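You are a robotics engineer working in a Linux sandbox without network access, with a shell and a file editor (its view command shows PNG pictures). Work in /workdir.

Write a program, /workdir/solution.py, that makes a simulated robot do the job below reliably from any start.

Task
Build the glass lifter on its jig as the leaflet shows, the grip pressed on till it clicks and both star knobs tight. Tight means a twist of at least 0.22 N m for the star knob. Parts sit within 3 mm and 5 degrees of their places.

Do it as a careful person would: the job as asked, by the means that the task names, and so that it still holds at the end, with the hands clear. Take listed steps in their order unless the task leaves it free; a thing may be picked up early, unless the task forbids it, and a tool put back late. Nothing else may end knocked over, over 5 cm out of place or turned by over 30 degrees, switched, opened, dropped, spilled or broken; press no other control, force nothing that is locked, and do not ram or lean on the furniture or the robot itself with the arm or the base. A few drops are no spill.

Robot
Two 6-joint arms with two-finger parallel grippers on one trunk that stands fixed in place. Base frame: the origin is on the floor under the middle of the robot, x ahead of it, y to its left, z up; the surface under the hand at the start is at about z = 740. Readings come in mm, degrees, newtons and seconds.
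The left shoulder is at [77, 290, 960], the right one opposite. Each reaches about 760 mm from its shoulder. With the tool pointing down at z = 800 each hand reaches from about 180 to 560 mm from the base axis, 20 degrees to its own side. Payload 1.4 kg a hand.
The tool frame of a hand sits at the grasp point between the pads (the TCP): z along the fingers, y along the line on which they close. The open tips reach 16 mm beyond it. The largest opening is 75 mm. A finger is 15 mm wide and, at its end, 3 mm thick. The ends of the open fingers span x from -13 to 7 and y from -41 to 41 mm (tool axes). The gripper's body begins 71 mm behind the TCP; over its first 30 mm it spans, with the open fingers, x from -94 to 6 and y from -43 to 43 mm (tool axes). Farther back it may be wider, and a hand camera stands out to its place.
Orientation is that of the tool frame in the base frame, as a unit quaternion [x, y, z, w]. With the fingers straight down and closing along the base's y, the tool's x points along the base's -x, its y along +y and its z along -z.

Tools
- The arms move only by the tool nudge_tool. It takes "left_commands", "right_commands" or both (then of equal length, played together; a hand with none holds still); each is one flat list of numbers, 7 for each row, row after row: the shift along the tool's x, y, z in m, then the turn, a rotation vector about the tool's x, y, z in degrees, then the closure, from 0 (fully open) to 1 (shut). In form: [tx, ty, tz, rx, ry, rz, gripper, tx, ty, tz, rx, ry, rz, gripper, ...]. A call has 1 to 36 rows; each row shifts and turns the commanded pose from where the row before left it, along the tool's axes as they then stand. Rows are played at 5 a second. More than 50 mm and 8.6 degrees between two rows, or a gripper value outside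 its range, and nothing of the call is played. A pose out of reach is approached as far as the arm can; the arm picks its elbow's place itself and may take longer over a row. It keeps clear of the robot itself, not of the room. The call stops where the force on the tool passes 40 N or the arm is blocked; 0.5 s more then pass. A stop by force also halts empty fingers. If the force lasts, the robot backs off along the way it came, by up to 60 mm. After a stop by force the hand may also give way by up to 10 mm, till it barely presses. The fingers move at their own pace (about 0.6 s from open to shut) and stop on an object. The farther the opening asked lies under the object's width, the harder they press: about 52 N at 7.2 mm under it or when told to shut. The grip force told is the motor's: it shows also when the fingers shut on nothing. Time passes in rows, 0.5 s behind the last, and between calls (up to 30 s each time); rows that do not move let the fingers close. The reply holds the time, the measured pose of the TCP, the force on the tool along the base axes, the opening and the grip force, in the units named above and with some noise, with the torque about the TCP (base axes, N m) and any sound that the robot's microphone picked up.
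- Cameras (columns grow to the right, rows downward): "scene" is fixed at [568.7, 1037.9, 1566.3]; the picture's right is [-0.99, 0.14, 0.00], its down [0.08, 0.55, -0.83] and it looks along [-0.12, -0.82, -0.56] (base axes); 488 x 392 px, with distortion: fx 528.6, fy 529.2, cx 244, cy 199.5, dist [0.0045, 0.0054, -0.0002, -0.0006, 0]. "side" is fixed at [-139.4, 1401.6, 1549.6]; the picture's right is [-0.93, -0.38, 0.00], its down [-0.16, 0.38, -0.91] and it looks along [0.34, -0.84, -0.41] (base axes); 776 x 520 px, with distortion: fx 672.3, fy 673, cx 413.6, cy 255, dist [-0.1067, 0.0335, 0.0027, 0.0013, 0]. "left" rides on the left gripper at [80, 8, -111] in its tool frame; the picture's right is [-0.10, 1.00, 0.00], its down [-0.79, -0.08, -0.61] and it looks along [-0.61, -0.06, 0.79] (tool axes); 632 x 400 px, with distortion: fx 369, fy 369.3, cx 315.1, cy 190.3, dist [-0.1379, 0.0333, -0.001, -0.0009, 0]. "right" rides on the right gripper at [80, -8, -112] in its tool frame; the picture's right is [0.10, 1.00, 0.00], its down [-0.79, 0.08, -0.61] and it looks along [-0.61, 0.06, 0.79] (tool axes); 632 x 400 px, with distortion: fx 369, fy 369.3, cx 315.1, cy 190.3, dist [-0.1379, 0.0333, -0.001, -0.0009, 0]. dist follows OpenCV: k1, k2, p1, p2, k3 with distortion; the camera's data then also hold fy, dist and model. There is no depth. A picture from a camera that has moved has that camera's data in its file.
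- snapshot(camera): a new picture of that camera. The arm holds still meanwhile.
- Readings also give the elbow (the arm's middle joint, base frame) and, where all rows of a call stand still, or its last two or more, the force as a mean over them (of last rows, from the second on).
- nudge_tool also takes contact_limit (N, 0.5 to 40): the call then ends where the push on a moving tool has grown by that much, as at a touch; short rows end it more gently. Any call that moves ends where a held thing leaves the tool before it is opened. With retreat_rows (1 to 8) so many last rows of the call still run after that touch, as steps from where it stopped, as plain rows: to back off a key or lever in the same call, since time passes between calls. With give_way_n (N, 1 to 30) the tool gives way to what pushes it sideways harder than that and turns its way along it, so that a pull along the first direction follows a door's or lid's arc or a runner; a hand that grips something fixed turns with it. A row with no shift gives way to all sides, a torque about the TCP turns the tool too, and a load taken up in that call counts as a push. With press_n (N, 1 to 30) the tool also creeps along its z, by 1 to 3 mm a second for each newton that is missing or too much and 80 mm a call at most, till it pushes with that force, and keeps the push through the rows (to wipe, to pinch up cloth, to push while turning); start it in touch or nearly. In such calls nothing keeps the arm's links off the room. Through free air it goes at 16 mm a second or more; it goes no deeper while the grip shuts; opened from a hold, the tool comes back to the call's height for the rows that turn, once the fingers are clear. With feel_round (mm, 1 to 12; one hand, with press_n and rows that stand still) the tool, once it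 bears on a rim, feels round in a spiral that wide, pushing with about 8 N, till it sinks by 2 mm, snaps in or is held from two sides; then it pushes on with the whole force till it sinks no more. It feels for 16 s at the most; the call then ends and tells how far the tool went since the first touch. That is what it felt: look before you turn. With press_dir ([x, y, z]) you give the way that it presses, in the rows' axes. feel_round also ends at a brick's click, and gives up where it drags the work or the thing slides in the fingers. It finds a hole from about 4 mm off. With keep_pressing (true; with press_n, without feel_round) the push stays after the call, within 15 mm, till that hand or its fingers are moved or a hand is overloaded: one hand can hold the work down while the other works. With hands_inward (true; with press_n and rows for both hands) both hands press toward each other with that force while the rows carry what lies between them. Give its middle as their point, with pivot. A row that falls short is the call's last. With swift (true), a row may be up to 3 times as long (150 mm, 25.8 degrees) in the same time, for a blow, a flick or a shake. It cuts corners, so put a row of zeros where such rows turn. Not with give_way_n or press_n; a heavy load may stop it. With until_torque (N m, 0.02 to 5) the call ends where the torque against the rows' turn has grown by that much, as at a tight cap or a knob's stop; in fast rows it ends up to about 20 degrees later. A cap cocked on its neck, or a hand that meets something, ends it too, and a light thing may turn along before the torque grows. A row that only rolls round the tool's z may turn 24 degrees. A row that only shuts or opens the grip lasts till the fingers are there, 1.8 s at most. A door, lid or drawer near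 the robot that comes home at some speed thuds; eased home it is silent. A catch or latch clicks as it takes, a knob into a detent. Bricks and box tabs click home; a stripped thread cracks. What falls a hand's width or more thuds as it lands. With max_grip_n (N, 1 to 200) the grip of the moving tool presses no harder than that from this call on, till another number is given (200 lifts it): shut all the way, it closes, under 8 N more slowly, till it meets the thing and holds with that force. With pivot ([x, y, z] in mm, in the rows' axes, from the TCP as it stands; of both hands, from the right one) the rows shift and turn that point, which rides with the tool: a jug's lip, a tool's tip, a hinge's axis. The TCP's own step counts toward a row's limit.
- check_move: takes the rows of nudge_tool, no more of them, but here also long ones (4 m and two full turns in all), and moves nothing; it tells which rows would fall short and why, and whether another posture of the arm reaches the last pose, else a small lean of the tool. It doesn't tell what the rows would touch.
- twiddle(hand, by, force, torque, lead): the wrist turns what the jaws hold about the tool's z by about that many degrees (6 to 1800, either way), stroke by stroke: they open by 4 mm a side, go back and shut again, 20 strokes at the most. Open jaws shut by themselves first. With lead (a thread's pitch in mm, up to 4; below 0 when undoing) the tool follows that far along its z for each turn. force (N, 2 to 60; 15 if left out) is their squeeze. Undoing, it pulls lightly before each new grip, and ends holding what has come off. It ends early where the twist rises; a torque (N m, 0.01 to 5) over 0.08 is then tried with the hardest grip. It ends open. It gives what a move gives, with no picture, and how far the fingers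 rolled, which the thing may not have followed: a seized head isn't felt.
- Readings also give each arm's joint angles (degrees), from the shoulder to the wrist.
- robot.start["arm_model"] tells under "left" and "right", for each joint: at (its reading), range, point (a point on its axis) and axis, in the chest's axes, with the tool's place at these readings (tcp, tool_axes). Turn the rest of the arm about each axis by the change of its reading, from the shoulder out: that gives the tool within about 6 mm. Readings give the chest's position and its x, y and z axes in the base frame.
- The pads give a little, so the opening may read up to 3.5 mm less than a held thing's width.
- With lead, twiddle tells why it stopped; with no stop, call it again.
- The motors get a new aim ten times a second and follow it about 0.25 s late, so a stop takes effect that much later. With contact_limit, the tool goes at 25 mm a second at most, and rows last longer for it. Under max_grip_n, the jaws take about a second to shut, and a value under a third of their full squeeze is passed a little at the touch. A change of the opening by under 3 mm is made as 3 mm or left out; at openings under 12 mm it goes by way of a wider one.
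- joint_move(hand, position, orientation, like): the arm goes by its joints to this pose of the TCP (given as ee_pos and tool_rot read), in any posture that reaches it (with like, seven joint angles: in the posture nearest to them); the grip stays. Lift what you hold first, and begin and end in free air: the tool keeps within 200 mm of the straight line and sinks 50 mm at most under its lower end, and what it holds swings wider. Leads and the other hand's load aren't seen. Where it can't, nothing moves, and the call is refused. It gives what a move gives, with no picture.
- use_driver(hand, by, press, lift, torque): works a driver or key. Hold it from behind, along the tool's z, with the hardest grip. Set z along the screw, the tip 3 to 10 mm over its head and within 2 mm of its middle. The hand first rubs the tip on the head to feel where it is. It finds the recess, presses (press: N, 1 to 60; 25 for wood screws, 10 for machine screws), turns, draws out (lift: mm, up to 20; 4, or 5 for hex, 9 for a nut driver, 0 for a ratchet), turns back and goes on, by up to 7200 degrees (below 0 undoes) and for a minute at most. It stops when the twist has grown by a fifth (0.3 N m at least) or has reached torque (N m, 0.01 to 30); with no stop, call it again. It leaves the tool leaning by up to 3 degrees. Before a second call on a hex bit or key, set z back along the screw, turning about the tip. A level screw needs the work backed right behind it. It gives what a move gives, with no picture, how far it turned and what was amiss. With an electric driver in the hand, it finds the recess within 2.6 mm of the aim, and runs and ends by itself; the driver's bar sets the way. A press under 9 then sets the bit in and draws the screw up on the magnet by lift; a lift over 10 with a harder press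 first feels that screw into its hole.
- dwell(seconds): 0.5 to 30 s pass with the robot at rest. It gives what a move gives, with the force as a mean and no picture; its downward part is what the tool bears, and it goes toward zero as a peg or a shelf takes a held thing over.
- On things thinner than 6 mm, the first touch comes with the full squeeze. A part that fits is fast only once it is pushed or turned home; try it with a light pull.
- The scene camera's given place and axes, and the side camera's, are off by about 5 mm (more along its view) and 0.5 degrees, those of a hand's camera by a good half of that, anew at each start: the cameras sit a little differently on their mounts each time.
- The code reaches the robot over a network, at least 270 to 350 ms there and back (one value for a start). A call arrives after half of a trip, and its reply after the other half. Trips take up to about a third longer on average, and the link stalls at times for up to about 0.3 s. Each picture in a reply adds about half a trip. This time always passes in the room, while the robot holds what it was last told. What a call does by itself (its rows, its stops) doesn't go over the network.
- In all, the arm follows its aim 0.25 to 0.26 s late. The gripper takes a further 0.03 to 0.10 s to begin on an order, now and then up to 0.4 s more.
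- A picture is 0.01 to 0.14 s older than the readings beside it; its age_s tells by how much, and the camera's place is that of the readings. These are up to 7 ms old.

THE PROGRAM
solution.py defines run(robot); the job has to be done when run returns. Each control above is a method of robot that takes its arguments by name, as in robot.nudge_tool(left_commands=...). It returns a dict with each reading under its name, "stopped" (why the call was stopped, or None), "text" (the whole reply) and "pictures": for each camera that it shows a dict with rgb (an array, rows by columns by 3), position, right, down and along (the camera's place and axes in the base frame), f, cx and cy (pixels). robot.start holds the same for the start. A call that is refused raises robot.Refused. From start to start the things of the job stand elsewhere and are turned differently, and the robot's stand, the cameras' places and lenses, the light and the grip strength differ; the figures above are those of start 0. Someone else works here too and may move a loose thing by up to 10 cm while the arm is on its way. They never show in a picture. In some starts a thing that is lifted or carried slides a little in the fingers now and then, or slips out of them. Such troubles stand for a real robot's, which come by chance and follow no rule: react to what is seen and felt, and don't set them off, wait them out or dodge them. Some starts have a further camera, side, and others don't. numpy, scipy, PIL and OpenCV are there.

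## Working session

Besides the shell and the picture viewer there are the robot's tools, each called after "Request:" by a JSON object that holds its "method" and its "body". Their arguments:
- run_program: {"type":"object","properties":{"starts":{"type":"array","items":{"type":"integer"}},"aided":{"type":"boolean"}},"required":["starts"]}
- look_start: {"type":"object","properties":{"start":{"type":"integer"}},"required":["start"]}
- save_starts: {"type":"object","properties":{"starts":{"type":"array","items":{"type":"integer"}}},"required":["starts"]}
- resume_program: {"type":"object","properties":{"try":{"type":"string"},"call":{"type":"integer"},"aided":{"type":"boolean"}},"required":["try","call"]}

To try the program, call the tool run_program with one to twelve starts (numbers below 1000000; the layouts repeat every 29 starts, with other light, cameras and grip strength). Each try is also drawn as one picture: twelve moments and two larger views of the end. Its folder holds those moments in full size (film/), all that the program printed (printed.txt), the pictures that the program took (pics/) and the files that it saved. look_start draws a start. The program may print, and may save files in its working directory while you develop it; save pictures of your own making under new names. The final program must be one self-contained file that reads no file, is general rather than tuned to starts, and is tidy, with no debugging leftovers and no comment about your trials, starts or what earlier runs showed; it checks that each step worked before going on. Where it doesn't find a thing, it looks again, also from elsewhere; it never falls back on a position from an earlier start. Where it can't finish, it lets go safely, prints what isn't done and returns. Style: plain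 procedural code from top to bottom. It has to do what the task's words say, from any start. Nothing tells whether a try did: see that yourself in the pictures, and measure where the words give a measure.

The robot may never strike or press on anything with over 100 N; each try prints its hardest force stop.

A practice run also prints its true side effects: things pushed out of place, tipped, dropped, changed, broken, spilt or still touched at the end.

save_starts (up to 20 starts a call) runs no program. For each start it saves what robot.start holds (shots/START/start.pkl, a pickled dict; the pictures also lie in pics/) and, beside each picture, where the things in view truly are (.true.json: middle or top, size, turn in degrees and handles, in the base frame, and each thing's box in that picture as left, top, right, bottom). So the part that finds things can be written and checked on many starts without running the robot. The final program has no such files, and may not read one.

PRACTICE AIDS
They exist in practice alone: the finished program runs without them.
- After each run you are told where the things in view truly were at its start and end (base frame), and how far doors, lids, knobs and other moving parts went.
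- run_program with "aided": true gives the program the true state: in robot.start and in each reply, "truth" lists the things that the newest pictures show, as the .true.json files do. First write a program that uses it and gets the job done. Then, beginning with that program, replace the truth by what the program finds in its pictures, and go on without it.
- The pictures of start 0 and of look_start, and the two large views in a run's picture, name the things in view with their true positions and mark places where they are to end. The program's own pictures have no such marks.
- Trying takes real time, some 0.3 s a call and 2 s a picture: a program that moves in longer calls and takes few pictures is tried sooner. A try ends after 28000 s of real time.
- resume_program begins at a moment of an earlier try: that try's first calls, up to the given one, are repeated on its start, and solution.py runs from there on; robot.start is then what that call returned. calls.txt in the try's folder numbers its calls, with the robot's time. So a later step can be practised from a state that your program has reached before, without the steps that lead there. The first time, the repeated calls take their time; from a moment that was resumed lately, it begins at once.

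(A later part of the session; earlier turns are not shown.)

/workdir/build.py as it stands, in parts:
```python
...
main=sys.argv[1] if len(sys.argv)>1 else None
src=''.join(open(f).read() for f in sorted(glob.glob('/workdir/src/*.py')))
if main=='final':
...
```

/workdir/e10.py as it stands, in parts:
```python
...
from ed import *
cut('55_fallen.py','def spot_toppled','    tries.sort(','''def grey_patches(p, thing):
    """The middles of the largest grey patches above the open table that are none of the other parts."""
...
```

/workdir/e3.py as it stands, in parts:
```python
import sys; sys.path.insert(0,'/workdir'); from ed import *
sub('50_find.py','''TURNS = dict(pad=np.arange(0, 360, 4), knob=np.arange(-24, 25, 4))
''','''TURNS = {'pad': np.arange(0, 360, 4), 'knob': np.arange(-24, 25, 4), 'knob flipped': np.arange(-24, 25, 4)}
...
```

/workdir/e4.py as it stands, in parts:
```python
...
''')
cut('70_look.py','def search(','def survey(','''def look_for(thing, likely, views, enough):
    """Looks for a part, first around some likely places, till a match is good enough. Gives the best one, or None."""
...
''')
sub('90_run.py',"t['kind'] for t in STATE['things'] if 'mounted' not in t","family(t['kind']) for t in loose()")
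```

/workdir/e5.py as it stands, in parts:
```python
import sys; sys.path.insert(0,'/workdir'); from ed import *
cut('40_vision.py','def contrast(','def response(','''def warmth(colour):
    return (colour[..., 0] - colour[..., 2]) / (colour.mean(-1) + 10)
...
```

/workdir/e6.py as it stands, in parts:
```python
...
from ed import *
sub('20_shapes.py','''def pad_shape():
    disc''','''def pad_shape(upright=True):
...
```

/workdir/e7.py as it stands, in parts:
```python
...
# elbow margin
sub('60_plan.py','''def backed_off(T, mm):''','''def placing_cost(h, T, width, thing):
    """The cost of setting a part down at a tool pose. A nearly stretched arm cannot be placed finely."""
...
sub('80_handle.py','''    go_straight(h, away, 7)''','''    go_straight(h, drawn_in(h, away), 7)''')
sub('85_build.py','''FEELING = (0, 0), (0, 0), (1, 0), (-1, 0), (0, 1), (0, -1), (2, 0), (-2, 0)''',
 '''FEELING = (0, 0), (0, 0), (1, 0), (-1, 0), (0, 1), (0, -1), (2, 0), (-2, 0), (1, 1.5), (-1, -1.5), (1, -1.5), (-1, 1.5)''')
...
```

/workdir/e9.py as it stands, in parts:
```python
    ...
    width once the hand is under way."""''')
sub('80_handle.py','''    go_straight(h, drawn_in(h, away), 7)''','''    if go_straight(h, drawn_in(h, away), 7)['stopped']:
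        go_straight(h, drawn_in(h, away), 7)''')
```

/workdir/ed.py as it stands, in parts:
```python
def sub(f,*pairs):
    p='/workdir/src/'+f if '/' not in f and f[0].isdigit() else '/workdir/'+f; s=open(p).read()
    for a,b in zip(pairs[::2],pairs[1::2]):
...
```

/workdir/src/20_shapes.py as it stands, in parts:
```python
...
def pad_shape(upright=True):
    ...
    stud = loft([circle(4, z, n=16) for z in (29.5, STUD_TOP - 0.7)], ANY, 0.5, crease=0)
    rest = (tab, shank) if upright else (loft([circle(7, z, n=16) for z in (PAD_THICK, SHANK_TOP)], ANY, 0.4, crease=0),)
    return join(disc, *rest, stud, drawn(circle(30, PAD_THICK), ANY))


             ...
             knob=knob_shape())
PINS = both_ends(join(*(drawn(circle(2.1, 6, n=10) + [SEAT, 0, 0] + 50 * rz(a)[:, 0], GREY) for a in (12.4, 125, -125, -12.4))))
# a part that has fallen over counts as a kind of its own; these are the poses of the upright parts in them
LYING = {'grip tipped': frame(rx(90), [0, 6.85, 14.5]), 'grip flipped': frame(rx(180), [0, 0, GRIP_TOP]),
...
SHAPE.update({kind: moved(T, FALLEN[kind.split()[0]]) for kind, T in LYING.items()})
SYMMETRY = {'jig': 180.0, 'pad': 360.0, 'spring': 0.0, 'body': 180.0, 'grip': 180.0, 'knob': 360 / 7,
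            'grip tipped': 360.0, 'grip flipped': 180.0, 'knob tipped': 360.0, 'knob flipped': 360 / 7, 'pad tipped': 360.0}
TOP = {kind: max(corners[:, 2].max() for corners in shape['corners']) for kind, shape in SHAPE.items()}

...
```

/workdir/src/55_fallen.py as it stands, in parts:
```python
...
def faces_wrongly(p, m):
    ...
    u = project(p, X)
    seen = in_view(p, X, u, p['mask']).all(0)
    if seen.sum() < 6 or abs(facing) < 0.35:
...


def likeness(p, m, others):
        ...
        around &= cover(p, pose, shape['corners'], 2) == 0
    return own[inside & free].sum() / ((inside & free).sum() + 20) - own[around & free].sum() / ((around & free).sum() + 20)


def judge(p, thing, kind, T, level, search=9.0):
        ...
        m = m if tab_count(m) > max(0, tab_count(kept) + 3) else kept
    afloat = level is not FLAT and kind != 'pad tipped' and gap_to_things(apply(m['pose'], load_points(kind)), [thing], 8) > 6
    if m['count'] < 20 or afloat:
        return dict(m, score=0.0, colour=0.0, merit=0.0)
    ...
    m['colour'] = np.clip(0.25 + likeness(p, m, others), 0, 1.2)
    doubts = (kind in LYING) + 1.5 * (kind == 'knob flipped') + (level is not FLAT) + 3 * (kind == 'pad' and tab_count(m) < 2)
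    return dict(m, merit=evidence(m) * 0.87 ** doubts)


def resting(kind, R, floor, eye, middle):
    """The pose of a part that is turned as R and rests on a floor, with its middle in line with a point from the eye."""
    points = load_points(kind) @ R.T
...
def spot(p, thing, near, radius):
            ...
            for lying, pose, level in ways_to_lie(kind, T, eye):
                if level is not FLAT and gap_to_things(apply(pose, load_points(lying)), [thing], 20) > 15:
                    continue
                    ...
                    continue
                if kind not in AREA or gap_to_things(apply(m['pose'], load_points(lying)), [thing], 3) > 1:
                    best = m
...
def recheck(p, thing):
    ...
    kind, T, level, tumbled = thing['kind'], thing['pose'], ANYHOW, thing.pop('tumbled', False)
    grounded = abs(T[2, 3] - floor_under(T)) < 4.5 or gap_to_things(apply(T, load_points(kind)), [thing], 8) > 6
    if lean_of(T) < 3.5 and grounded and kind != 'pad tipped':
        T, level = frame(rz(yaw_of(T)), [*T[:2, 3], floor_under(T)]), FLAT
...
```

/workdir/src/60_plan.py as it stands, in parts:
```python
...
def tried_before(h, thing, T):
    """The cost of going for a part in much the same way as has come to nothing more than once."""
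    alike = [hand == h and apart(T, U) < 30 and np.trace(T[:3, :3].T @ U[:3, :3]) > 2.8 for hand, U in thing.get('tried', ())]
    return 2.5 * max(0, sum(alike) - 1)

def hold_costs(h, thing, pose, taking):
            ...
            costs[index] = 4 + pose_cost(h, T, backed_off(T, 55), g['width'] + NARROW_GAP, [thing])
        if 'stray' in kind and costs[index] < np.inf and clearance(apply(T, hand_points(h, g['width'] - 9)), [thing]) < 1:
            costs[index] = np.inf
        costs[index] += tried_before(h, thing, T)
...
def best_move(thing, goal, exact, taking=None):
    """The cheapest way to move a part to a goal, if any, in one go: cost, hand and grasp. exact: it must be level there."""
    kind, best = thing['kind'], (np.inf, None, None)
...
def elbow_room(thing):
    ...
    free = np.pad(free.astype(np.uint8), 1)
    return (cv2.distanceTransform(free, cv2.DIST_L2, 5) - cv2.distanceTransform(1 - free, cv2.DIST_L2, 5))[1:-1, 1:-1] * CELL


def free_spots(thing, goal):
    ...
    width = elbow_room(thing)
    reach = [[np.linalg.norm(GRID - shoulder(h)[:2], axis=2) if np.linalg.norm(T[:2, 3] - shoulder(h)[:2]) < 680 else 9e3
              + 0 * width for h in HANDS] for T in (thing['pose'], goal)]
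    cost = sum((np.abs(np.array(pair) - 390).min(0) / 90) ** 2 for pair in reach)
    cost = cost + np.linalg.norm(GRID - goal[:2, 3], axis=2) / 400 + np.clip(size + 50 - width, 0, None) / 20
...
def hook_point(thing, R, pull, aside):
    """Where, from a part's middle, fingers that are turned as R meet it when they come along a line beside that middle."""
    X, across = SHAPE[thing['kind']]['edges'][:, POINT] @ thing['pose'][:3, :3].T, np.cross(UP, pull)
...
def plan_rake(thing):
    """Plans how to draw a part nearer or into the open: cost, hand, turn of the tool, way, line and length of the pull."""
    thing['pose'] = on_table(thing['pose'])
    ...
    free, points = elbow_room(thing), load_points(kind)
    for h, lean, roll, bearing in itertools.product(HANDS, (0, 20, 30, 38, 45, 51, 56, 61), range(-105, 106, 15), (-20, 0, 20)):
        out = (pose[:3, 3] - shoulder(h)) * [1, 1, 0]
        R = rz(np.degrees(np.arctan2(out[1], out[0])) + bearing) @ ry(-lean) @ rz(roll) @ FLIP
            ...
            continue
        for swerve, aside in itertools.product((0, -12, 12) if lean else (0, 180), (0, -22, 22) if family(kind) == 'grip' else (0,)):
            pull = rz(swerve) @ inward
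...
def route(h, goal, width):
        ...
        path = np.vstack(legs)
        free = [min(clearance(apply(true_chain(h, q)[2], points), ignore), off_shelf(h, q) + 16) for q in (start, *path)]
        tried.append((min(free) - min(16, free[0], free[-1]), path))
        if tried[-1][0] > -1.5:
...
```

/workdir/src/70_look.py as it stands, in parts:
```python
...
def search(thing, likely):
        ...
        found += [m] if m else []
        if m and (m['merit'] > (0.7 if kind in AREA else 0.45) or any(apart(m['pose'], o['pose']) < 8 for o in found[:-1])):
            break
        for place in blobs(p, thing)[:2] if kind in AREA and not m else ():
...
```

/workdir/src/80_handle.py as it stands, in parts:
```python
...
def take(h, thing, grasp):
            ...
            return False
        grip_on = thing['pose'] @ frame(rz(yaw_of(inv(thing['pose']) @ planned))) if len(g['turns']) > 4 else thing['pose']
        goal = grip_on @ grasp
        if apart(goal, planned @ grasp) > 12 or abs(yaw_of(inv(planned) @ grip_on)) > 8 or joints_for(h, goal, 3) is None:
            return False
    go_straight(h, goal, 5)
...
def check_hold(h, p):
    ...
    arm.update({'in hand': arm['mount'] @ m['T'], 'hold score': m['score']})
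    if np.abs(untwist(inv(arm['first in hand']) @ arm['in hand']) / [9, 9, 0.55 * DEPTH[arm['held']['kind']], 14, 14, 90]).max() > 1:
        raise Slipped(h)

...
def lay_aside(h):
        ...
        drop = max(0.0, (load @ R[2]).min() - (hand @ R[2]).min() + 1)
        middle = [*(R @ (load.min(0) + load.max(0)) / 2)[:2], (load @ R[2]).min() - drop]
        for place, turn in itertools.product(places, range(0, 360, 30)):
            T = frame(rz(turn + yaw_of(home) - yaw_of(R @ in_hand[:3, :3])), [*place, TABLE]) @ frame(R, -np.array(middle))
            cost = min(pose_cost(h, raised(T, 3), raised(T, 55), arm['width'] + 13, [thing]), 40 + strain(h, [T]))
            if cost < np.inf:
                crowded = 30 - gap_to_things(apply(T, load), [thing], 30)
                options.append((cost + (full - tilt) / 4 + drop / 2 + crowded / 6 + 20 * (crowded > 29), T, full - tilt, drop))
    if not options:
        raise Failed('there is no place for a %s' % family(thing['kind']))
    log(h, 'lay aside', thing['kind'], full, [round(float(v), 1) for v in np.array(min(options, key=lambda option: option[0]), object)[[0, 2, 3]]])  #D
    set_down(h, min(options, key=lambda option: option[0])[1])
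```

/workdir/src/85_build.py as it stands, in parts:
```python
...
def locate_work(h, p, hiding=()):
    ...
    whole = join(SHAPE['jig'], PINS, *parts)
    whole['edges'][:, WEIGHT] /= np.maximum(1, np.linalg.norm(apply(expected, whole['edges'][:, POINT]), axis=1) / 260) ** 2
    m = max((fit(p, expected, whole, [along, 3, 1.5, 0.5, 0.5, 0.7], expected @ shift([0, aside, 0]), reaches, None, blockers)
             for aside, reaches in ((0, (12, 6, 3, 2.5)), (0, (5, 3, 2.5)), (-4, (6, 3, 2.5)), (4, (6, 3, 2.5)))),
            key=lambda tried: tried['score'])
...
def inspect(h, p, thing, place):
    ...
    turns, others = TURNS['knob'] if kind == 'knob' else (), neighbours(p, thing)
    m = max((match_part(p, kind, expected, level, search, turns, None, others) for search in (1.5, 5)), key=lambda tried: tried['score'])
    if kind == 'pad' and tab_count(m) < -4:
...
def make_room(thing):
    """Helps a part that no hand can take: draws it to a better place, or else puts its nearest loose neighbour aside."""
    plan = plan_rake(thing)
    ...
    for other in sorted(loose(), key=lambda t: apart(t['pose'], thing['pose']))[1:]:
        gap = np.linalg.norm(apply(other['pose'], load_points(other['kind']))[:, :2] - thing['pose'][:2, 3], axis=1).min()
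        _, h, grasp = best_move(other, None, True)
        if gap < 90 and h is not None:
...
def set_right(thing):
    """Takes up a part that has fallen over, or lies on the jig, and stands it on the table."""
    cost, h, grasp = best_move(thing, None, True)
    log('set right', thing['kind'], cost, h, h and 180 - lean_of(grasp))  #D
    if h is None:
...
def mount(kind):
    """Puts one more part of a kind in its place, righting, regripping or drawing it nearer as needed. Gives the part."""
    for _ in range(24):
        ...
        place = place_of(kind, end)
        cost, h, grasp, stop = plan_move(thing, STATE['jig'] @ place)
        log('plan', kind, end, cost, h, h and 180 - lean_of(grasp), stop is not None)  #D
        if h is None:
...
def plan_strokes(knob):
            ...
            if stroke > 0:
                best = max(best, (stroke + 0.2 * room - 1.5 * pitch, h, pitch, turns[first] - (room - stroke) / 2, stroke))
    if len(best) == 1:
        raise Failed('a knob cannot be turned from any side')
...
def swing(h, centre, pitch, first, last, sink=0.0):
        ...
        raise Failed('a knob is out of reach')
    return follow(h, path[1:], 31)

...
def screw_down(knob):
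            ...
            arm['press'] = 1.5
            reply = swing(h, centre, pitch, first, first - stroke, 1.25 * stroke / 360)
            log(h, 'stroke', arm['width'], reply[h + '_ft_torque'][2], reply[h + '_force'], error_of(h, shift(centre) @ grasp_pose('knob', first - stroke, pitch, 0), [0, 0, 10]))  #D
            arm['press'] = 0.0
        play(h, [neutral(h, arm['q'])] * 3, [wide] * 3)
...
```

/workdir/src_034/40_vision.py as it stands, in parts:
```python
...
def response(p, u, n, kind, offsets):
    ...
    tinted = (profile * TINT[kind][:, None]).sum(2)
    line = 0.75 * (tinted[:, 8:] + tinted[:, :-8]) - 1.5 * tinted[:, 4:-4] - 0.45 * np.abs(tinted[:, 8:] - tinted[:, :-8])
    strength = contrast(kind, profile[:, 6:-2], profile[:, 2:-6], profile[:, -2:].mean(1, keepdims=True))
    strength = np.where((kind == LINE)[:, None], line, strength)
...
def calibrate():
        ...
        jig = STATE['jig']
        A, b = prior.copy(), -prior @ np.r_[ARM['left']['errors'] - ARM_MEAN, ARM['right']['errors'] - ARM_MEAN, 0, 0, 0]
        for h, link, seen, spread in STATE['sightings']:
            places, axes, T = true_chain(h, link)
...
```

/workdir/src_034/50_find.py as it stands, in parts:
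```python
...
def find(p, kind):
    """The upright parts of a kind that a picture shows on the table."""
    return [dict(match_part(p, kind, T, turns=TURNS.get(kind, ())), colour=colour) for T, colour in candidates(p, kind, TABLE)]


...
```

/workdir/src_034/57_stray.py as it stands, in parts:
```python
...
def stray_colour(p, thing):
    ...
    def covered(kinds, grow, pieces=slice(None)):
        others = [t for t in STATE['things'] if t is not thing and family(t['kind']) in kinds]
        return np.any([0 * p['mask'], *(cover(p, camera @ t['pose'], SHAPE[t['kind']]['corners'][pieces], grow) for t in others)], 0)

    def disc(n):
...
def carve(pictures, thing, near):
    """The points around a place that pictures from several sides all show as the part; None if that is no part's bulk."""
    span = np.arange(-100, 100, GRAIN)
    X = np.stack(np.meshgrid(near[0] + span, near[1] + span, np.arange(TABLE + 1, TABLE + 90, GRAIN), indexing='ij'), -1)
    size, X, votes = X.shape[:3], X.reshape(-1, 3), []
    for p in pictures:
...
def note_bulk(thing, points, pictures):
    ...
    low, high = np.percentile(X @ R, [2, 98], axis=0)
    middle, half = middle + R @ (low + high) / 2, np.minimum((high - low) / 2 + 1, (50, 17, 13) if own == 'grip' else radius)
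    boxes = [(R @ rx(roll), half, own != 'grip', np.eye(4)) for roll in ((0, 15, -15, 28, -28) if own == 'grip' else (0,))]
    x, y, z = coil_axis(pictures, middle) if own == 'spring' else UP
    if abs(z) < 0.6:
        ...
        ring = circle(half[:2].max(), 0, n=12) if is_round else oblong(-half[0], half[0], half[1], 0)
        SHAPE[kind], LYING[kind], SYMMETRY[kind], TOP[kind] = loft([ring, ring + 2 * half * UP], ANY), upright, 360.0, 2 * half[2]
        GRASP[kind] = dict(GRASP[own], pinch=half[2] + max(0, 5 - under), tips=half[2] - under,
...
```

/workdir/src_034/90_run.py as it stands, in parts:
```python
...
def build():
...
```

```bash
cd /workdir && cat > e11.py <<'E'
import sys,glob,re; sys.path.insert(0,'/workdir')
from ed import *
for f in glob.glob('src/*.py')+['tl.py','t73.py']:
    s=open(f).read(); s=s.replace('in_view(p, ','in_view(').replace('in_view(p,','in_view('); open(f,'w').write(s)
sub('20_shapes.py',"""    rest = (tab, shank) if upright else (loft([circle(7, z, n=16) for z in (PAD_THICK, SHANK_TOP)], ANY, 0.4, crease=0),)
    return join(disc, *rest, stud,""","""    round_shank = loft([circle(7, z, n=16) for z in (PAD_THICK, SHANK_TOP)], ANY, 0.4, crease=0)
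    return join(disc, *((tab, shank) if upright else (round_shank,)), stud,""",
"""[SEAT, 0, 0] + 50 * rz(a)[:, 0], GREY) for a in""","""[SEAT, 0, 0] + 50 * rz(a)[:, 0], GREY)
                        for a in""",
"""SYMMETRY = {'jig': 180.0, 'pad': 360.0, 'spring': 0.0, 'body': 180.0, 'grip': 180.0, 'knob': 360 / 7,
            'grip tipped': 360.0, 'grip flipped': 180.0, 'knob tipped': 360.0, 'knob flipped': 360 / 7, 'pad tipped': 360.0}""",
"""SYMMETRY = {'jig': 180.0, 'pad': 360.0, 'spring': 0.0, 'body': 180.0, 'grip': 180.0, 'knob': 360 / 7,
            'grip tipped': 360.0, 'grip flipped': 180.0, 'knob tipped': 360.0, 'knob flipped': 360 / 7,
            'pad tipped': 360.0}""")
sub('40_vision.py',"""    line = 0.75 * (tinted[:, 8:] + tinted[:, :-8]) - 1.5 * tinted[:, 4:-4] - 0.45 * np.abs(tinted[:, 8:] - tinted[:, :-8])
""","""    outer, inner = tinted[:, 8:], tinted[:, :-8]
    line = 0.75 * (outer + inner) - 1.5 * tinted[:, 4:-4] - 0.45 * np.abs(outer - inner)
""","""        A, b = prior.copy(), -prior @ np.r_[ARM['left']['errors'] - ARM_MEAN, ARM['right']['errors'] - ARM_MEAN, 0, 0, 0]
""","""        A, b = prior.copy(), -prior @ np.concatenate([*(ARM[h]['errors'] - ARM_MEAN for h in HANDS), np.zeros(3)])
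""")
sub('50_find.py',"colour=colour) for T, colour in candidates(p, kind, TABLE)]","colour=colour)\n            for T, colour in candidates(p, kind, TABLE)]")
sub('55_fallen.py',"""    return own[inside & free].sum() / ((inside & free).sum() + 20) - own[around & free].sum() / ((around & free).sum() + 20)
""","""    inside, around = inside & free, around & free
    return own[inside].sum() / (inside.sum() + 20) - own[around].sum() / (around.sum() + 20)


def propped(thing, kind, T, within):
    \"\"\"Whether a part at a pose is near enough to the jig or another part to rest on it.\"\"\"
    return gap_to_things(apply(T, load_points(kind)), [thing], within + 2) <= within
""",
"""    afloat = level is not FLAT and kind != 'pad tipped' and gap_to_things(apply(m['pose'], load_points(kind)), [thing], 8) > 6
    if m['count'] < 20 or afloat:""","""    if m['count'] < 20 or not (level is FLAT or kind == 'pad tipped' or propped(thing, kind, m['pose'], 6)):""",
"""    doubts = (kind in LYING) + 1.5 * (kind == 'knob flipped') + (level is not FLAT) + 3 * (kind == 'pad' and tab_count(m) < 2)
""","""    doubts = (kind in LYING) + 1.5 * (kind == 'knob flipped') + (level is not FLAT)
    doubts += 3 * (kind == 'pad' and tab_count(m) < 2)
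""",
"The pose of a part that is turned as R and rests on a floor, with its middle in line with a point from the eye.","The pose of a part that is turned as R and rests on a floor, its middle in line with a point and the eye.",
"if level is not FLAT and gap_to_things(apply(pose, load_points(lying)), [thing], 20) > 15:","if level is not FLAT and not propped(thing, lying, pose, 15):",
"if kind not in AREA or gap_to_things(apply(m['pose'], load_points(lying)), [thing], 3) > 1:","if kind not in AREA or not propped(thing, lying, m['pose'], 1):",
"or gap_to_things(apply(T, load_points(kind)), [thing], 8) > 6\n","or not propped(thing, kind, T, 6)\n")
sub('57_stray.py',"""        return np.any([0 * p['mask'], *(cover(p, camera @ t['pose'], SHAPE[t['kind']]['corners'][pieces], grow) for t in others)], 0)
""","""        masks = [cover(p, camera @ t['pose'], SHAPE[t['kind']]['corners'][pieces], grow) for t in others]
        return np.any([0 * p['mask'], *masks], 0)
""",
"The points around a place that pictures from several sides all show as the part; None if that is no part's bulk.","The points around a place that pictures from several sides all show as the part; None if they make no part.",
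"""    span = np.arange(-100, 100, GRAIN)
    X = np.stack(np.meshgrid(near[0] + span, near[1] + span, np.arange(TABLE + 1, TABLE + 90, GRAIN), indexing='ij'), -1)
""","""    span, heights = np.arange(-100, 100, GRAIN), np.arange(TABLE + 1, TABLE + 90, GRAIN)
    X = np.stack(np.meshgrid(near[0] + span, near[1] + span, heights, indexing='ij'), -1)
""",
"""    middle, half = middle + R @ (low + high) / 2, np.minimum((high - low) / 2 + 1, (50, 17, 13) if own == 'grip' else radius)
    boxes = [(R @ rx(roll), half, own != 'grip', np.eye(4)) for roll in ((0, 15, -15, 28, -28) if own == 'grip' else (0,))]
""","""    largest, rolls = ((50, 17, 13), (0, 15, -15, 28, -28)) if own == 'grip' else (radius, (0,))
    middle, half = middle + R @ (low + high) / 2, np.minimum((high - low) / 2 + 1, largest)
    boxes = [(R @ rx(roll), half, own != 'grip', np.eye(4)) for roll in rolls]
""",
"""        SHAPE[kind], LYING[kind], SYMMETRY[kind], TOP[kind] = loft([ring, ring + 2 * half * UP], ANY), upright, 360.0, 2 * half[2]
""","""        SHAPE[kind], LYING[kind] = loft([ring, ring + 2 * half * UP], ANY), upright
        SYMMETRY[kind], TOP[kind] = 360.0, 2 * half[2]
""")
sub('60_plan.py',"> 2.8 for hand, U in thing.get('tried', ())]","> 2.8\n             for hand, U in thing.get('tried', ())]",
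"""        if 'stray' in kind and costs[index] < np.inf and clearance(apply(T, hand_points(h, g['width'] - 9)), [thing]) < 1:
""","""        if 'stray' in kind and clearance(apply(T, hand_points(h, g['width'] - 9)), [thing]) < 1:
""",
"The cheapest way to move a part to a goal, if any, in one go: cost, hand and grasp. exact: it must be level there.","The cheapest way to move a part to a goal, if any, in one go: cost, hand, grasp. exact: it has to fit there.",
"""    return (cv2.distanceTransform(free, cv2.DIST_L2, 5) - cv2.distanceTransform(1 - free, cv2.DIST_L2, 5))[1:-1, 1:-1] * CELL
""","""    inside, outside = (cv2.distanceTransform(cells, cv2.DIST_L2, 5)[1:-1, 1:-1] for cells in (free, 1 - free))
    return (inside - outside) * CELL
""",
"""    reach = [[np.linalg.norm(GRID - shoulder(h)[:2], axis=2) if np.linalg.norm(T[:2, 3] - shoulder(h)[:2]) < 680 else 9e3
              + 0 * width for h in HANDS] for T in (thing['pose'], goal)]
""","""    reach = [[np.where(apart(T, shift(shoulder(h))) < 680, np.linalg.norm(GRID - shoulder(h)[:2], axis=2), 9e3)
              for h in HANDS] for T in (thing['pose'], goal)]
""",
"Where, from a part's middle, fingers that are turned as R meet it when they come along a line beside that middle.","Where, from a part's middle, fingers turned as R meet it when they come along a line beside that middle.",
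"Plans how to draw a part nearer or into the open: cost, hand, turn of the tool, way, line and length of the pull.","Plans how to draw a part nearer or into the open: cost, hand, the tool's turn, the pull's way, line, length.",
"""    for h, lean, roll, bearing in itertools.product(HANDS, (0, 20, 30, 38, 45, 51, 56, 61), range(-105, 106, 15), (-20, 0, 20)):
""","""    leans, asides = (0, 20, 30, 38, 45, 51, 56, 61), (0, -22, 22) if family(kind) == 'grip' else (0,)
    for h, lean, roll, bearing in itertools.product(HANDS, leans, range(-105, 106, 15), (-20, 0, 20)):
""","(0, 180), (0, -22, 22) if family(kind) == 'grip' else (0,)):","(0, 180), asides):",
"off_shelf(h, q) + 16) for q in (start, *path)]","off_shelf(h, q) + 16)\n                for q in (start, *path)]")
sub('70_look.py',"""        if m and (m['merit'] > (0.7 if kind in AREA else 0.45) or any(apart(m['pose'], o['pose']) < 8 for o in found[:-1])):
""","""        seen_twice = m and any(apart(m['pose'], other['pose']) < 8 for other in found[:-1])
        if seen_twice or (m and m['merit'] > (0.7 if kind in AREA else 0.45)):
""")
sub('80_handle.py',"""        grip_on = thing['pose'] @ frame(rz(yaw_of(inv(thing['pose']) @ planned))) if len(g['turns']) > 4 else thing['pose']
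        goal = grip_on @ grasp
        if apart(goal, planned @ grasp) > 12 or abs(yaw_of(inv(planned) @ grip_on)) > 8 or joints_for(h, goal, 3) is None:
""","""        found = thing['pose'] @ frame(rz(yaw_of(inv(thing['pose']) @ planned) if g['turns'] is ROUND else 0))
        goal = found @ grasp
        if apart(goal, planned @ grasp) > 12 or abs(yaw_of(inv(planned) @ found)) > 8 or joints_for(h, goal, 3) is None:
""",
"""    if np.abs(untwist(inv(arm['first in hand']) @ arm['in hand']) / [9, 9, 0.55 * DEPTH[arm['held']['kind']], 14, 14, 90]).max() > 1:
""","""    allowed = [9, 9, 0.55 * DEPTH[arm['held']['kind']], 14, 14, 90]
    if np.abs(untwist(inv(arm['first in hand']) @ arm['in hand']) / allowed).max() > 1:
""",
"""            T = frame(rz(turn + yaw_of(home) - yaw_of(R @ in_hand[:3, :3])), [*place, TABLE]) @ frame(R, -np.array(middle))
""","""            T = frame(rz(turn + yaw_of(home) - yaw_of(R @ in_hand[:3, :3])), [*place, TABLE]) @ frame(R, -middle)
""","""        middle = [*(R @ (load.min(0) + load.max(0)) / 2)[:2], (load @ R[2]).min() - drop]
""","""        middle = np.r_[(R @ (load.min(0) + load.max(0)) / 2)[:2], (load @ R[2]).min() - drop]
""",
"""                options.append((cost + (full - tilt) / 4 + drop / 2 + crowded / 6 + 20 * (crowded > 29), T, full - tilt, drop))
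""","""                options.append((cost + (full - tilt) / 4 + drop / 2 + crowded / 6 + 20 * (crowded > 29), T))
""",
"""full, [round(float(v), 1) for v in np.array(min(options, key=lambda option: option[0]), object)[[0, 2, 3]]])  #D""","""full, min(o[0] for o in options))  #D""")
sub('85_build.py',"""    whole['edges'][:, WEIGHT] /= np.maximum(1, np.linalg.norm(apply(expected, whole['edges'][:, POINT]), axis=1) / 260) ** 2
    m = max((fit(p, expected, whole, [along, 3, 1.5, 0.5, 0.5, 0.7], expected @ shift([0, aside, 0]), reaches, None, blockers)
""","""    distance = np.linalg.norm(apply(expected, whole['edges'][:, POINT]), axis=1)
    whole['edges'][:, WEIGHT] /= np.maximum(1, distance / 260) ** 2
    sigma = [along, 3, 1.5, 0.5, 0.5, 0.7]
    m = max((fit(p, expected, whole, sigma, expected @ shift([0, aside, 0]), reaches, None, blockers)
""",
"for search in (1.5, 5)), key=lambda tried: tried['score'])","for radius in (1.5, 5)),\n            key=lambda tried: tried['score'])",
"expected, level, search, turns, None, others)","expected, level, radius, turns, None, others)",
"Helps a part that no hand can take: draws it to a better place, or else puts its nearest loose neighbour aside.","Helps a part that no hand can take: draws it to a better place, or else puts a loose neighbour aside.",
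"""        gap = np.linalg.norm(apply(other['pose'], load_points(other['kind']))[:, :2] - thing['pose'][:2, 3], axis=1).min()
""","""        points = apply(other['pose'], load_points(other['kind']))
        gap = np.linalg.norm(points[:, :2] - thing['pose'][:2, 3], axis=1).min()
""",
"Puts one more part of a kind in its place, righting, regripping or drawing it nearer as needed. Gives the part.","Puts one more part of a kind in its place, righting, regripping or drawing it nearer as needed. Gives it.",
"""                best = max(best, (stroke + 0.2 * room - 1.5 * pitch, h, pitch, turns[first] - (room - stroke) / 2, stroke))
""","""                worth = stroke + 0.2 * room - 1.5 * pitch
                best = max(best, (worth, h, pitch, turns[first] - (room - stroke) / 2, stroke))
""",
"""    cost, h, grasp = best_move(thing, None, True)
    log('set right', thing['kind'], cost,""","""    _, h, grasp = best_move(thing, None, True)
    log('set right', thing['kind'], _,""",
"""        cost, h, grasp, stop = plan_move(thing, STATE['jig'] @ place)
        log('plan', kind, end, cost,""","""        _, h, grasp, stop = plan_move(thing, STATE['jig'] @ place)
        log('plan', kind, end, _,""",
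"""            reply = swing(h, centre, pitch, first, first - stroke, 1.25 * stroke / 360)
""","""            swing(h, centre, pitch, first, first - stroke, 1.25 * stroke / 360)
            reply = STATE['reply']  #D
""","""    return follow(h, path[1:], 31)""","""    follow(h, path[1:], 31)""")
sub('90_run.py',"for number in range(count):","for _ in range(count):","(kind, number))","(kind, _))","'tight%d' % number","'tight%d' % _","""                if not STATE.get('screw', True): return  #D
""","")
E
cp -r src src_036; python e11.py && python build.py final && awk 'length>120' solution.py; python -m pyflakes solution.py 2>&1 | head; python build.py m_c.py; grep -n "turns=ROUND\|len(g\['turns" solution.py | cut -c1-140; python t73.py | head -3
```

```text
python3.13: No module named pyflakes
1339:                           width=2 * ring[:, 1].max(), turns=ROUND if is_round else (0, 180), squeeze=20)
1351:             spring=dict(pinch=7.5, tips=2.5, width=24.9, turns=ROUND, offsets=(0,), squeeze=20, slant=22),
1354:             knob=dict(pinch=12.6, tips=4, width=41.0, turns=ROUND, offsets=(0,), squeeze=200, slant=15))
1479:    costs = np.zeros((len(g['turns']), len(PITCHES), len(g['offsets'])))
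034_start26 43 True [336, 22, 247] None 12.8
034_start26 47 True [218, 16, 391] (array([ 486., -284.,  739.]), array([ 0.  , -1.  , -0.07]), 0.79, 74, 0.55) 13.4
034_start26 49 False [257, 357] None 8.6
```

Request:
{"method": "run_program", "body": {"starts": [199,200,177,186,185,190,184,188,174,175,176,180]}}

```text
start 199: the program ran to its end; ended at 3117 s after 621 calls; force stops 1, the hardest at 40 N; side effects: none; picture: runs/037_start199/film.png
truly, at the start (base frame, mm): suction pad middle [464.0, 317.0, 763.0], turned 91.0 degrees; coil spring middle [530.0, 118.0, 747.0], turned 44.0 degrees; suction pad middle [371.0, -498.0, 763.0], turned -64.0 degrees; coil spring middle [627.0, -229.0, 747.0], turned -132.0 degrees; lifter body middle [342.0, -162.0, 766.0], turned -89.0 degrees; handle grip middle [647.0, -416.0, 747.0], turned 49.0 degrees; star knob middle [592.0, 113.0, 749.0], turned -37.0 degrees; star knob middle [490.0, -402.0, 749.0], turned -48.0 degrees
truly, at the end (base frame, mm): suction pad middle [459.0, 291.0, 770.0], turned 111.0 degrees; coil spring middle [496.0, 245.0, 749.0], turned 53.0 degrees; suction pad middle [506.0, -258.0, 775.0], turned -90.0 degrees; coil spring middle [627.0, -229.0, 747.0], turned -132.0 degrees; lifter body middle [342.0, -162.0, 766.0], turned -89.0 degrees; handle grip middle [647.0, -416.0, 747.0], turned 49.0 degrees; star knob middle [592.0, 113.0, 749.0], turned -37.0 degrees; star knob middle [490.0, -402.0, 749.0], turned -48.0 degrees
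carry failed: a pose is out of reach
slipped pad 11.0 [483.1    3.24 796.79] [464.69  18.43 781.37]
awry [ 3.8  -0.04 10.81  2.11 -8.65 -0.74] 0.94
Not finished: a pad does not go into its place. Not mounted: pad, spring, spring, body, grip, knob, knob.
time 3117.0

start 200: the program ran to its end; ended at 1574 s after 565 calls; force stops 0; side effects: none; picture: runs/037_start200/film.png
truly, at the start (base frame, mm): suction pad middle [481.0, 386.0, 763.0], turned -25.0 degrees; coil spring middle [648.0, 34.0, 747.0], turned -57.0 degrees; suction pad middle [441.0, -430.0, 763.0], turned -89.0 degrees; coil spring middle [355.0, -346.0, 747.0], turned 4.0 degrees; lifter body middle [356.0, -144.0, 766.0], turned -93.0 degrees; handle grip middle [569.0, -340.0, 747.0], turned 1.0 degrees; star knob middle [556.0, 172.0, 749.0], turned -66.0 degrees; star knob middle [710.0, -339.0, 749.0], turned 140.0 degrees
truly, at the end (base frame, mm): suction pad middle [473.0, 315.0, 763.0], turned 178.0 degrees; coil spring middle [508.0, 43.0, 759.0], turned -158.0 degrees; suction pad middle [504.0, -206.0, 775.0], turned -90.0 degrees; coil spring middle [504.0, -200.0, 766.0], turned 9.0 degrees; lifter body middle [505.0, -79.0, 783.0], turned -91.0 degrees; handle grip middle [505.0, -78.0, 803.0], turned 90.0 degrees; star knob middle [586.0, 61.0, 749.0], turned -36.0 degrees; star knob middle [710.0, -339.0, 749.0], turned 140.0 degrees
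slipped spring 6.6 [495.49  59.83 825.36] [493.7   50.43 801.76]
awry [-1.69 -1.37 -0.75  0.3   6.27 -0.27] 0.56
Not finished: a knob does not come tight. Not mounted: knob.
time 1574.0

start 177: the program ran to its end; ended at 1603 s after 569 calls; force stops 0; side effects: none; picture: runs/037_start177/film.png
truly, at the start (base frame, mm): suction pad middle [502.0, 418.0, 763.0], turned -77.0 degrees; coil spring middle [683.0, 354.0, 747.0], turned 147.0 degrees; suction pad middle [426.0, -229.0, 763.0], turned -11.0 degrees; coil spring middle [389.0, -360.0, 747.0], turned -43.0 degrees; lifter body middle [346.0, 10.0, 766.0], turned -87.0 degrees; handle grip middle [607.0, -237.0, 747.0], turned -97.0 degrees; star knob middle [591.0, 245.0, 749.0], turned 105.0 degrees; star knob middle [528.0, -410.0, 749.0], turned -164.0 degrees
truly, at the end (base frame, mm): suction pad middle [505.0, 146.0, 775.0], turned 90.0 degrees; coil spring middle [504.0, 139.0, 766.0], turned 85.0 degrees; suction pad middle [505.0, -107.0, 775.0], turned -91.0 degrees; coil spring middle [505.0, -102.0, 766.0], turned -121.0 degrees; lifter body middle [505.0, 19.0, 785.0], turned -90.0 degrees; handle grip middle [505.0, 19.0, 805.0], turned 90.0 degrees; star knob middle [505.0, 139.0, 794.0], turned 46.0 degrees; star knob middle [505.0, -101.0, 794.0], turned 22.0 degrees
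The glass lifter is built: the grip has clicked and both knobs are tight.
time 1602.4

start 186: the program ran to its end; ended at 1721 s after 667 calls; force stops 0; side effects: none; picture: runs/037_start186/film.png
truly, at the start (base frame, mm): suction pad middle [341.0, 263.0, 763.0], turned -172.0 degrees; coil spring middle [429.0, 193.0, 747.0], turned -74.0 degrees; suction pad middle [295.0, -366.0, 763.0], turned 178.0 degrees; coil spring middle [402.0, -357.0, 747.0], turned 7.0 degrees; lifter body middle [296.0, 8.0, 766.0], turned 111.0 degrees; handle grip middle [540.0, -460.0, 747.0], turned 9.0 degrees; star knob middle [571.0, 358.0, 749.0], turned 138.0 degrees; star knob middle [616.0, -234.0, 749.0], turned -6.0 degrees; leaflet middle [697.0, 23.0, 873.0], turned -91.0 degrees
truly, at the end (base frame, mm): suction pad middle [455.0, 46.0, 775.0], turned 90.0 degrees; coil spring middle [454.0, 40.0, 766.0], turned -60.0 degrees; suction pad middle [456.0, -206.0, 775.0], turned -92.0 degrees; coil spring middle [455.0, -201.0, 766.0], turned 6.0 degrees; lifter body middle [455.0, -80.0, 785.0], turned 90.0 degrees; handle grip middle [455.0, -80.0, 805.0], turned 90.0 degrees; star knob middle [455.0, 40.0, 794.0], turned -99.0 degrees; star knob middle [456.0, -200.0, 794.0], turned -59.0 degrees
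The glass lifter is built: the grip has clicked and both knobs are tight.
time 1721.1

start 185: the program ran to its end; ended at 1539 s after 572 calls; force stops 0; side effects: none; picture: runs/037_start185/film.png
truly, at the start (base frame, mm): suction pad middle [377.0, 249.0, 763.0], turned 175.0 degrees; coil spring middle [532.0, 191.0, 747.0], turned -163.0 degrees; suction pad middle [321.0, -449.0, 763.0], turned -142.0 degrees; coil spring middle [659.0, -400.0, 747.0], turned -169.0 degrees; lifter body middle [367.0, -80.0, 766.0], turned -90.0 degrees; handle grip middle [575.0, -348.0, 747.0], turned -123.0 degrees; star knob middle [630.0, 322.0, 749.0], turned -10.0 degrees; star knob middle [457.0, -427.0, 749.0], turned -140.0 degrees
truly, at the end (base frame, mm): suction pad middle [503.0, 47.0, 775.0], turned 87.0 degrees; coil spring middle [503.0, 42.0, 766.0], turned -179.0 degrees; suction pad middle [505.0, -206.0, 775.0], turned -91.0 degrees; lifter body middle [504.0, -79.0, 785.0], turned -90.0 degrees; handle grip middle [504.0, -79.0, 805.0], turned -90.0 degrees; star knob middle [503.0, 41.0, 794.0], turned -92.0 degrees; star knob middle [505.0, -199.0, 794.0], turned 136.0 degrees
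The glass lifter is built: the grip has clicked and both knobs are tight.
time 1539.0

start 190: the program ran to its end; ended at 1676 s after 621 calls; force stops 0; side effects: none; picture: runs/037_start190/film.png
truly, at the start (base frame, mm): suction pad middle [417.0, 344.0, 763.0], turned 179.0 degrees; coil spring middle [495.0, 192.0, 747.0], turned 9.0 degrees; suction pad middle [429.0, -367.0, 763.0], turned 90.0 degrees; coil spring middle [352.0, -458.0, 747.0], turned 18.0 degrees; lifter body middle [350.0, -121.0, 766.0], turned -92.0 degrees; handle grip middle [771.0, -379.0, 747.0], turned 27.0 degrees; star knob middle [648.0, 263.0, 749.0], turned 79.0 degrees; star knob middle [676.0, -485.0, 749.0], turned -123.0 degrees
truly, at the end (base frame, mm): suction pad middle [503.0, 47.0, 775.0], turned 86.0 degrees; coil spring middle [501.0, 41.0, 766.0], turned 81.0 degrees; suction pad middle [505.0, -206.0, 775.0], turned -91.0 degrees; coil spring middle [504.0, -199.0, 766.0], turned 13.0 degrees; lifter body middle [504.0, -79.0, 785.0], turned -89.0 degrees; handle grip middle [504.0, -79.0, 805.0], turned 91.0 degrees; star knob middle [502.0, 41.0, 794.0], turned 9.0 degrees; star knob middle [505.0, -199.0, 794.0], turned -176.0 degrees
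The glass lifter is built: the grip has clicked and both knobs are tight.
time 1675.5

start 184: the program ran to its end; ended at 1403 s after 500 calls; force stops 0; side effects: none; picture: runs/037_start184/film.png
truly, at the start (base frame, mm): suction pad middle [320.0, 242.0, 763.0], turned -34.0 degrees; coil spring middle [566.0, 73.0, 747.0], turned 112.0 degrees; suction pad middle [324.0, -384.0, 763.0], turned 154.0 degrees; coil spring middle [337.0, -282.0, 747.0], turned -72.0 degrees; lifter body middle [310.0, -54.0, 766.0], turned -95.0 degrees; handle grip middle [641.0, -349.0, 747.0], turned -41.0 degrees; star knob middle [456.0, 171.0, 749.0], turned -86.0 degrees; star knob middle [434.0, -537.0, 749.0], turned 147.0 degrees; leaflet middle [736.0, -40.0, 873.0], turned -101.0 degrees
truly, at the end (base frame, mm): suction pad middle [454.0, 48.0, 775.0], turned 89.0 degrees; coil spring middle [452.0, 41.0, 766.0], turned 141.0 degrees; suction pad middle [454.0, -206.0, 775.0], turned -89.0 degrees; coil spring middle [453.0, -200.0, 766.0], turned -72.0 degrees; lifter body middle [454.0, -79.0, 785.0], turned -90.0 degrees; handle grip middle [454.0, -79.0, 805.0], turned 90.0 degrees; star knob middle [453.0, 41.0, 794.0], turned -56.0 degrees; star knob middle [454.0, -199.0, 794.0], turned 137.0 degrees
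The glass lifter is built: the grip has clicked and both knobs are tight.
time 1402.5

start 188: the program ran to its end; ended at 1596 s after 601 calls; force stops 0; side effects: none; picture: runs/037_start188/film.png
truly, at the start (base frame, mm): suction pad middle [433.0, 220.0, 763.0], turned 138.0 degrees; coil spring middle [324.0, 110.0, 747.0], turned 113.0 degrees; suction pad middle [366.0, -343.0, 763.0], turned -100.0 degrees; coil spring middle [589.0, -376.0, 747.0], turned -100.0 degrees; lifter body middle [367.0, -98.0, 766.0], turned -95.0 degrees; handle grip middle [687.0, -516.0, 747.0], turned 127.0 degrees; star knob middle [670.0, 296.0, 749.0], turned -125.0 degrees; star knob middle [509.0, -480.0, 749.0], turned 96.0 degrees
truly, at the end (base frame, mm): suction pad middle [505.0, -5.0, 775.0], turned 89.0 degrees; coil spring middle [503.0, -11.0, 766.0], turned 109.0 degrees; suction pad middle [506.0, -258.0, 775.0], turned -93.0 degrees; coil spring middle [505.0, -251.0, 766.0], turned -85.0 degrees; lifter body middle [506.0, -131.0, 785.0], turned -90.0 degrees; handle grip middle [506.0, -131.0, 805.0], turned -90.0 degrees; star knob middle [505.0, -11.0, 794.0], turned 139.0 degrees; star knob middle [506.0, -251.0, 794.0], turned -64.0 degrees
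slipped body 0.0 [365.51 -89.68 812.98] [396.81 -95.37 855.43]
found body [368.35 -90.25 741.11] 0.21
The glass lifter is built: the grip has clicked and both knobs are tight.
time 1595.8

start 174: the program ran to its end; ended at 1442 s after 518 calls; force stops 0; side effects: none; picture: runs/037_start174/film.png
truly, at the start (base frame, mm): suction pad middle [486.0, 279.0, 763.0], turned 152.0 degrees; coil spring middle [663.0, -29.0, 747.0], turned 39.0 degrees; suction pad middle [426.0, -283.0, 763.0], turned -28.0 degrees; coil spring middle [581.0, -114.0, 747.0], turned 134.0 degrees; lifter body middle [362.0, -1.0, 766.0], turned -95.0 degrees; handle grip middle [637.0, -402.0, 747.0], turned 67.0 degrees; star knob middle [606.0, 180.0, 749.0], turned -167.0 degrees; star knob middle [481.0, -453.0, 749.0], turned 27.0 degrees
truly, at the end (base frame, mm): suction pad middle [503.0, 97.0, 775.0], turned 87.0 degrees; coil spring middle [501.0, 90.0, 766.0], turned 111.0 degrees; suction pad middle [506.0, -157.0, 775.0], turned -93.0 degrees; coil spring middle [505.0, -151.0, 766.0], turned 131.0 degrees; lifter body middle [505.0, -30.0, 785.0], turned -89.0 degrees; handle grip middle [505.0, -30.0, 805.0], turned 91.0 degrees; star knob middle [503.0, 90.0, 794.0], turned 143.0 degrees; star knob middle [506.0, -150.0, 794.0], turned -68.0 degrees
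The glass lifter is built: the grip has clicked and both knobs are tight.
time 1441.8

start 175: the program ran to its end; ended at 1406 s after 496 calls; force stops 0; side effects: none; picture: runs/037_start175/film.png
truly, at the start (base frame, mm): suction pad middle [370.0, 319.0, 763.0], turned 58.0 degrees; coil spring middle [212.0, 264.0, 747.0], turned -41.0 degrees; suction pad middle [288.0, -269.0, 763.0], turned 2.0 degrees; coil spring middle [272.0, -393.0, 747.0], turned 162.0 degrees; lifter body middle [263.0, 14.0, 766.0], turned -99.0 degrees; handle grip middle [516.0, -210.0, 747.0], turned 118.0 degrees; star knob middle [531.0, 153.0, 749.0], turned -173.0 degrees; star knob middle [370.0, -429.0, 749.0], turned 107.0 degrees; leaflet middle [690.0, 65.0, 873.0], turned -94.0 degrees
truly, at the end (base frame, mm): suction pad middle [405.0, 95.0, 775.0], turned 89.0 degrees; coil spring middle [404.0, 90.0, 766.0], turned -71.0 degrees; suction pad middle [407.0, -157.0, 775.0], turned -94.0 degrees; coil spring middle [407.0, -152.0, 766.0], turned 162.0 degrees; lifter body middle [406.0, -31.0, 785.0], turned -89.0 degrees; handle grip middle [406.0, -31.0, 805.0], turned -89.0 degrees; star knob middle [405.0, 89.0, 794.0], turned 74.0 degrees; star knob middle [408.0, -151.0, 794.0], turned 87.0 degrees
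The glass lifter is built: the grip has clicked and both knobs are tight.
time 1406.3

start 176: the program ran to its end; ended at 1444 s after 537 calls; force stops 0; side effects: none; picture: runs/037_start176/film.png
truly, at the start (base frame, mm): suction pad middle [283.0, 141.0, 763.0], turned -110.0 degrees; coil spring middle [508.0, -67.0, 747.0], turned 102.0 degrees; suction pad middle [269.0, -454.0, 763.0], turned -91.0 degrees; coil spring middle [504.0, -427.0, 747.0], turned -16.0 degrees; lifter body middle [252.0, -152.0, 766.0], turned -85.0 degrees; handle grip middle [429.0, -647.0, 747.0], turned 2.0 degrees; star knob middle [443.0, 148.0, 749.0], turned 62.0 degrees; star knob middle [513.0, -262.0, 749.0], turned 72.0 degrees; leaflet middle [691.0, -219.0, 873.0], turned -92.0 degrees
truly, at the end (base frame, mm): suction pad middle [404.0, -54.0, 775.0], turned 88.0 degrees; coil spring middle [402.0, -61.0, 766.0], turned 70.0 degrees; suction pad middle [405.0, -308.0, 775.0], turned -91.0 degrees; lifter body middle [405.0, -181.0, 785.0], turned -90.0 degrees; handle grip middle [405.0, -181.0, 805.0], turned 91.0 degrees; star knob middle [404.0, -61.0, 794.0], turned 55.0 degrees; star knob middle [405.0, -301.0, 794.0], turned 30.0 degrees
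The glass lifter is built: the grip has clicked and both knobs are tight.
time 1443.5

start 180: the program ran to its end; ended at 1562 s after 596 calls; force stops 0; side effects: none; picture: runs/037_start180/film.png
truly, at the start (base frame, mm): suction pad middle [566.0, 168.0, 763.0], turned -37.0 degrees; coil spring middle [263.0, 99.0, 747.0], turned 37.0 degrees; suction pad middle [319.0, -504.0, 763.0], turned 2.0 degrees; coil spring middle [539.0, -130.0, 747.0], turned -93.0 degrees; lifter body middle [312.0, -196.0, 766.0], turned -96.0 degrees; handle grip middle [484.0, -583.0, 747.0], turned 70.0 degrees; star knob middle [481.0, 334.0, 749.0], turned -171.0 degrees; star knob middle [455.0, -364.0, 749.0], turned 92.0 degrees
truly, at the end (base frame, mm): suction pad middle [456.0, -3.0, 775.0], turned 90.0 degrees; suction pad middle [456.0, -257.0, 775.0], turned -91.0 degrees; coil spring middle [455.0, -250.0, 766.0], turned -108.0 degrees; lifter body middle [456.0, -130.0, 785.0], turned -90.0 degrees; handle grip middle [456.0, -130.0, 805.0], turned 90.0 degrees; star knob middle [456.0, -10.0, 794.0], turned 102.0 degrees; star knob middle [456.0, -250.0, 794.0], turned 100.0 degrees
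The glass lifter is built: the grip has clicked and both knobs are tight.
time 1561.8
```

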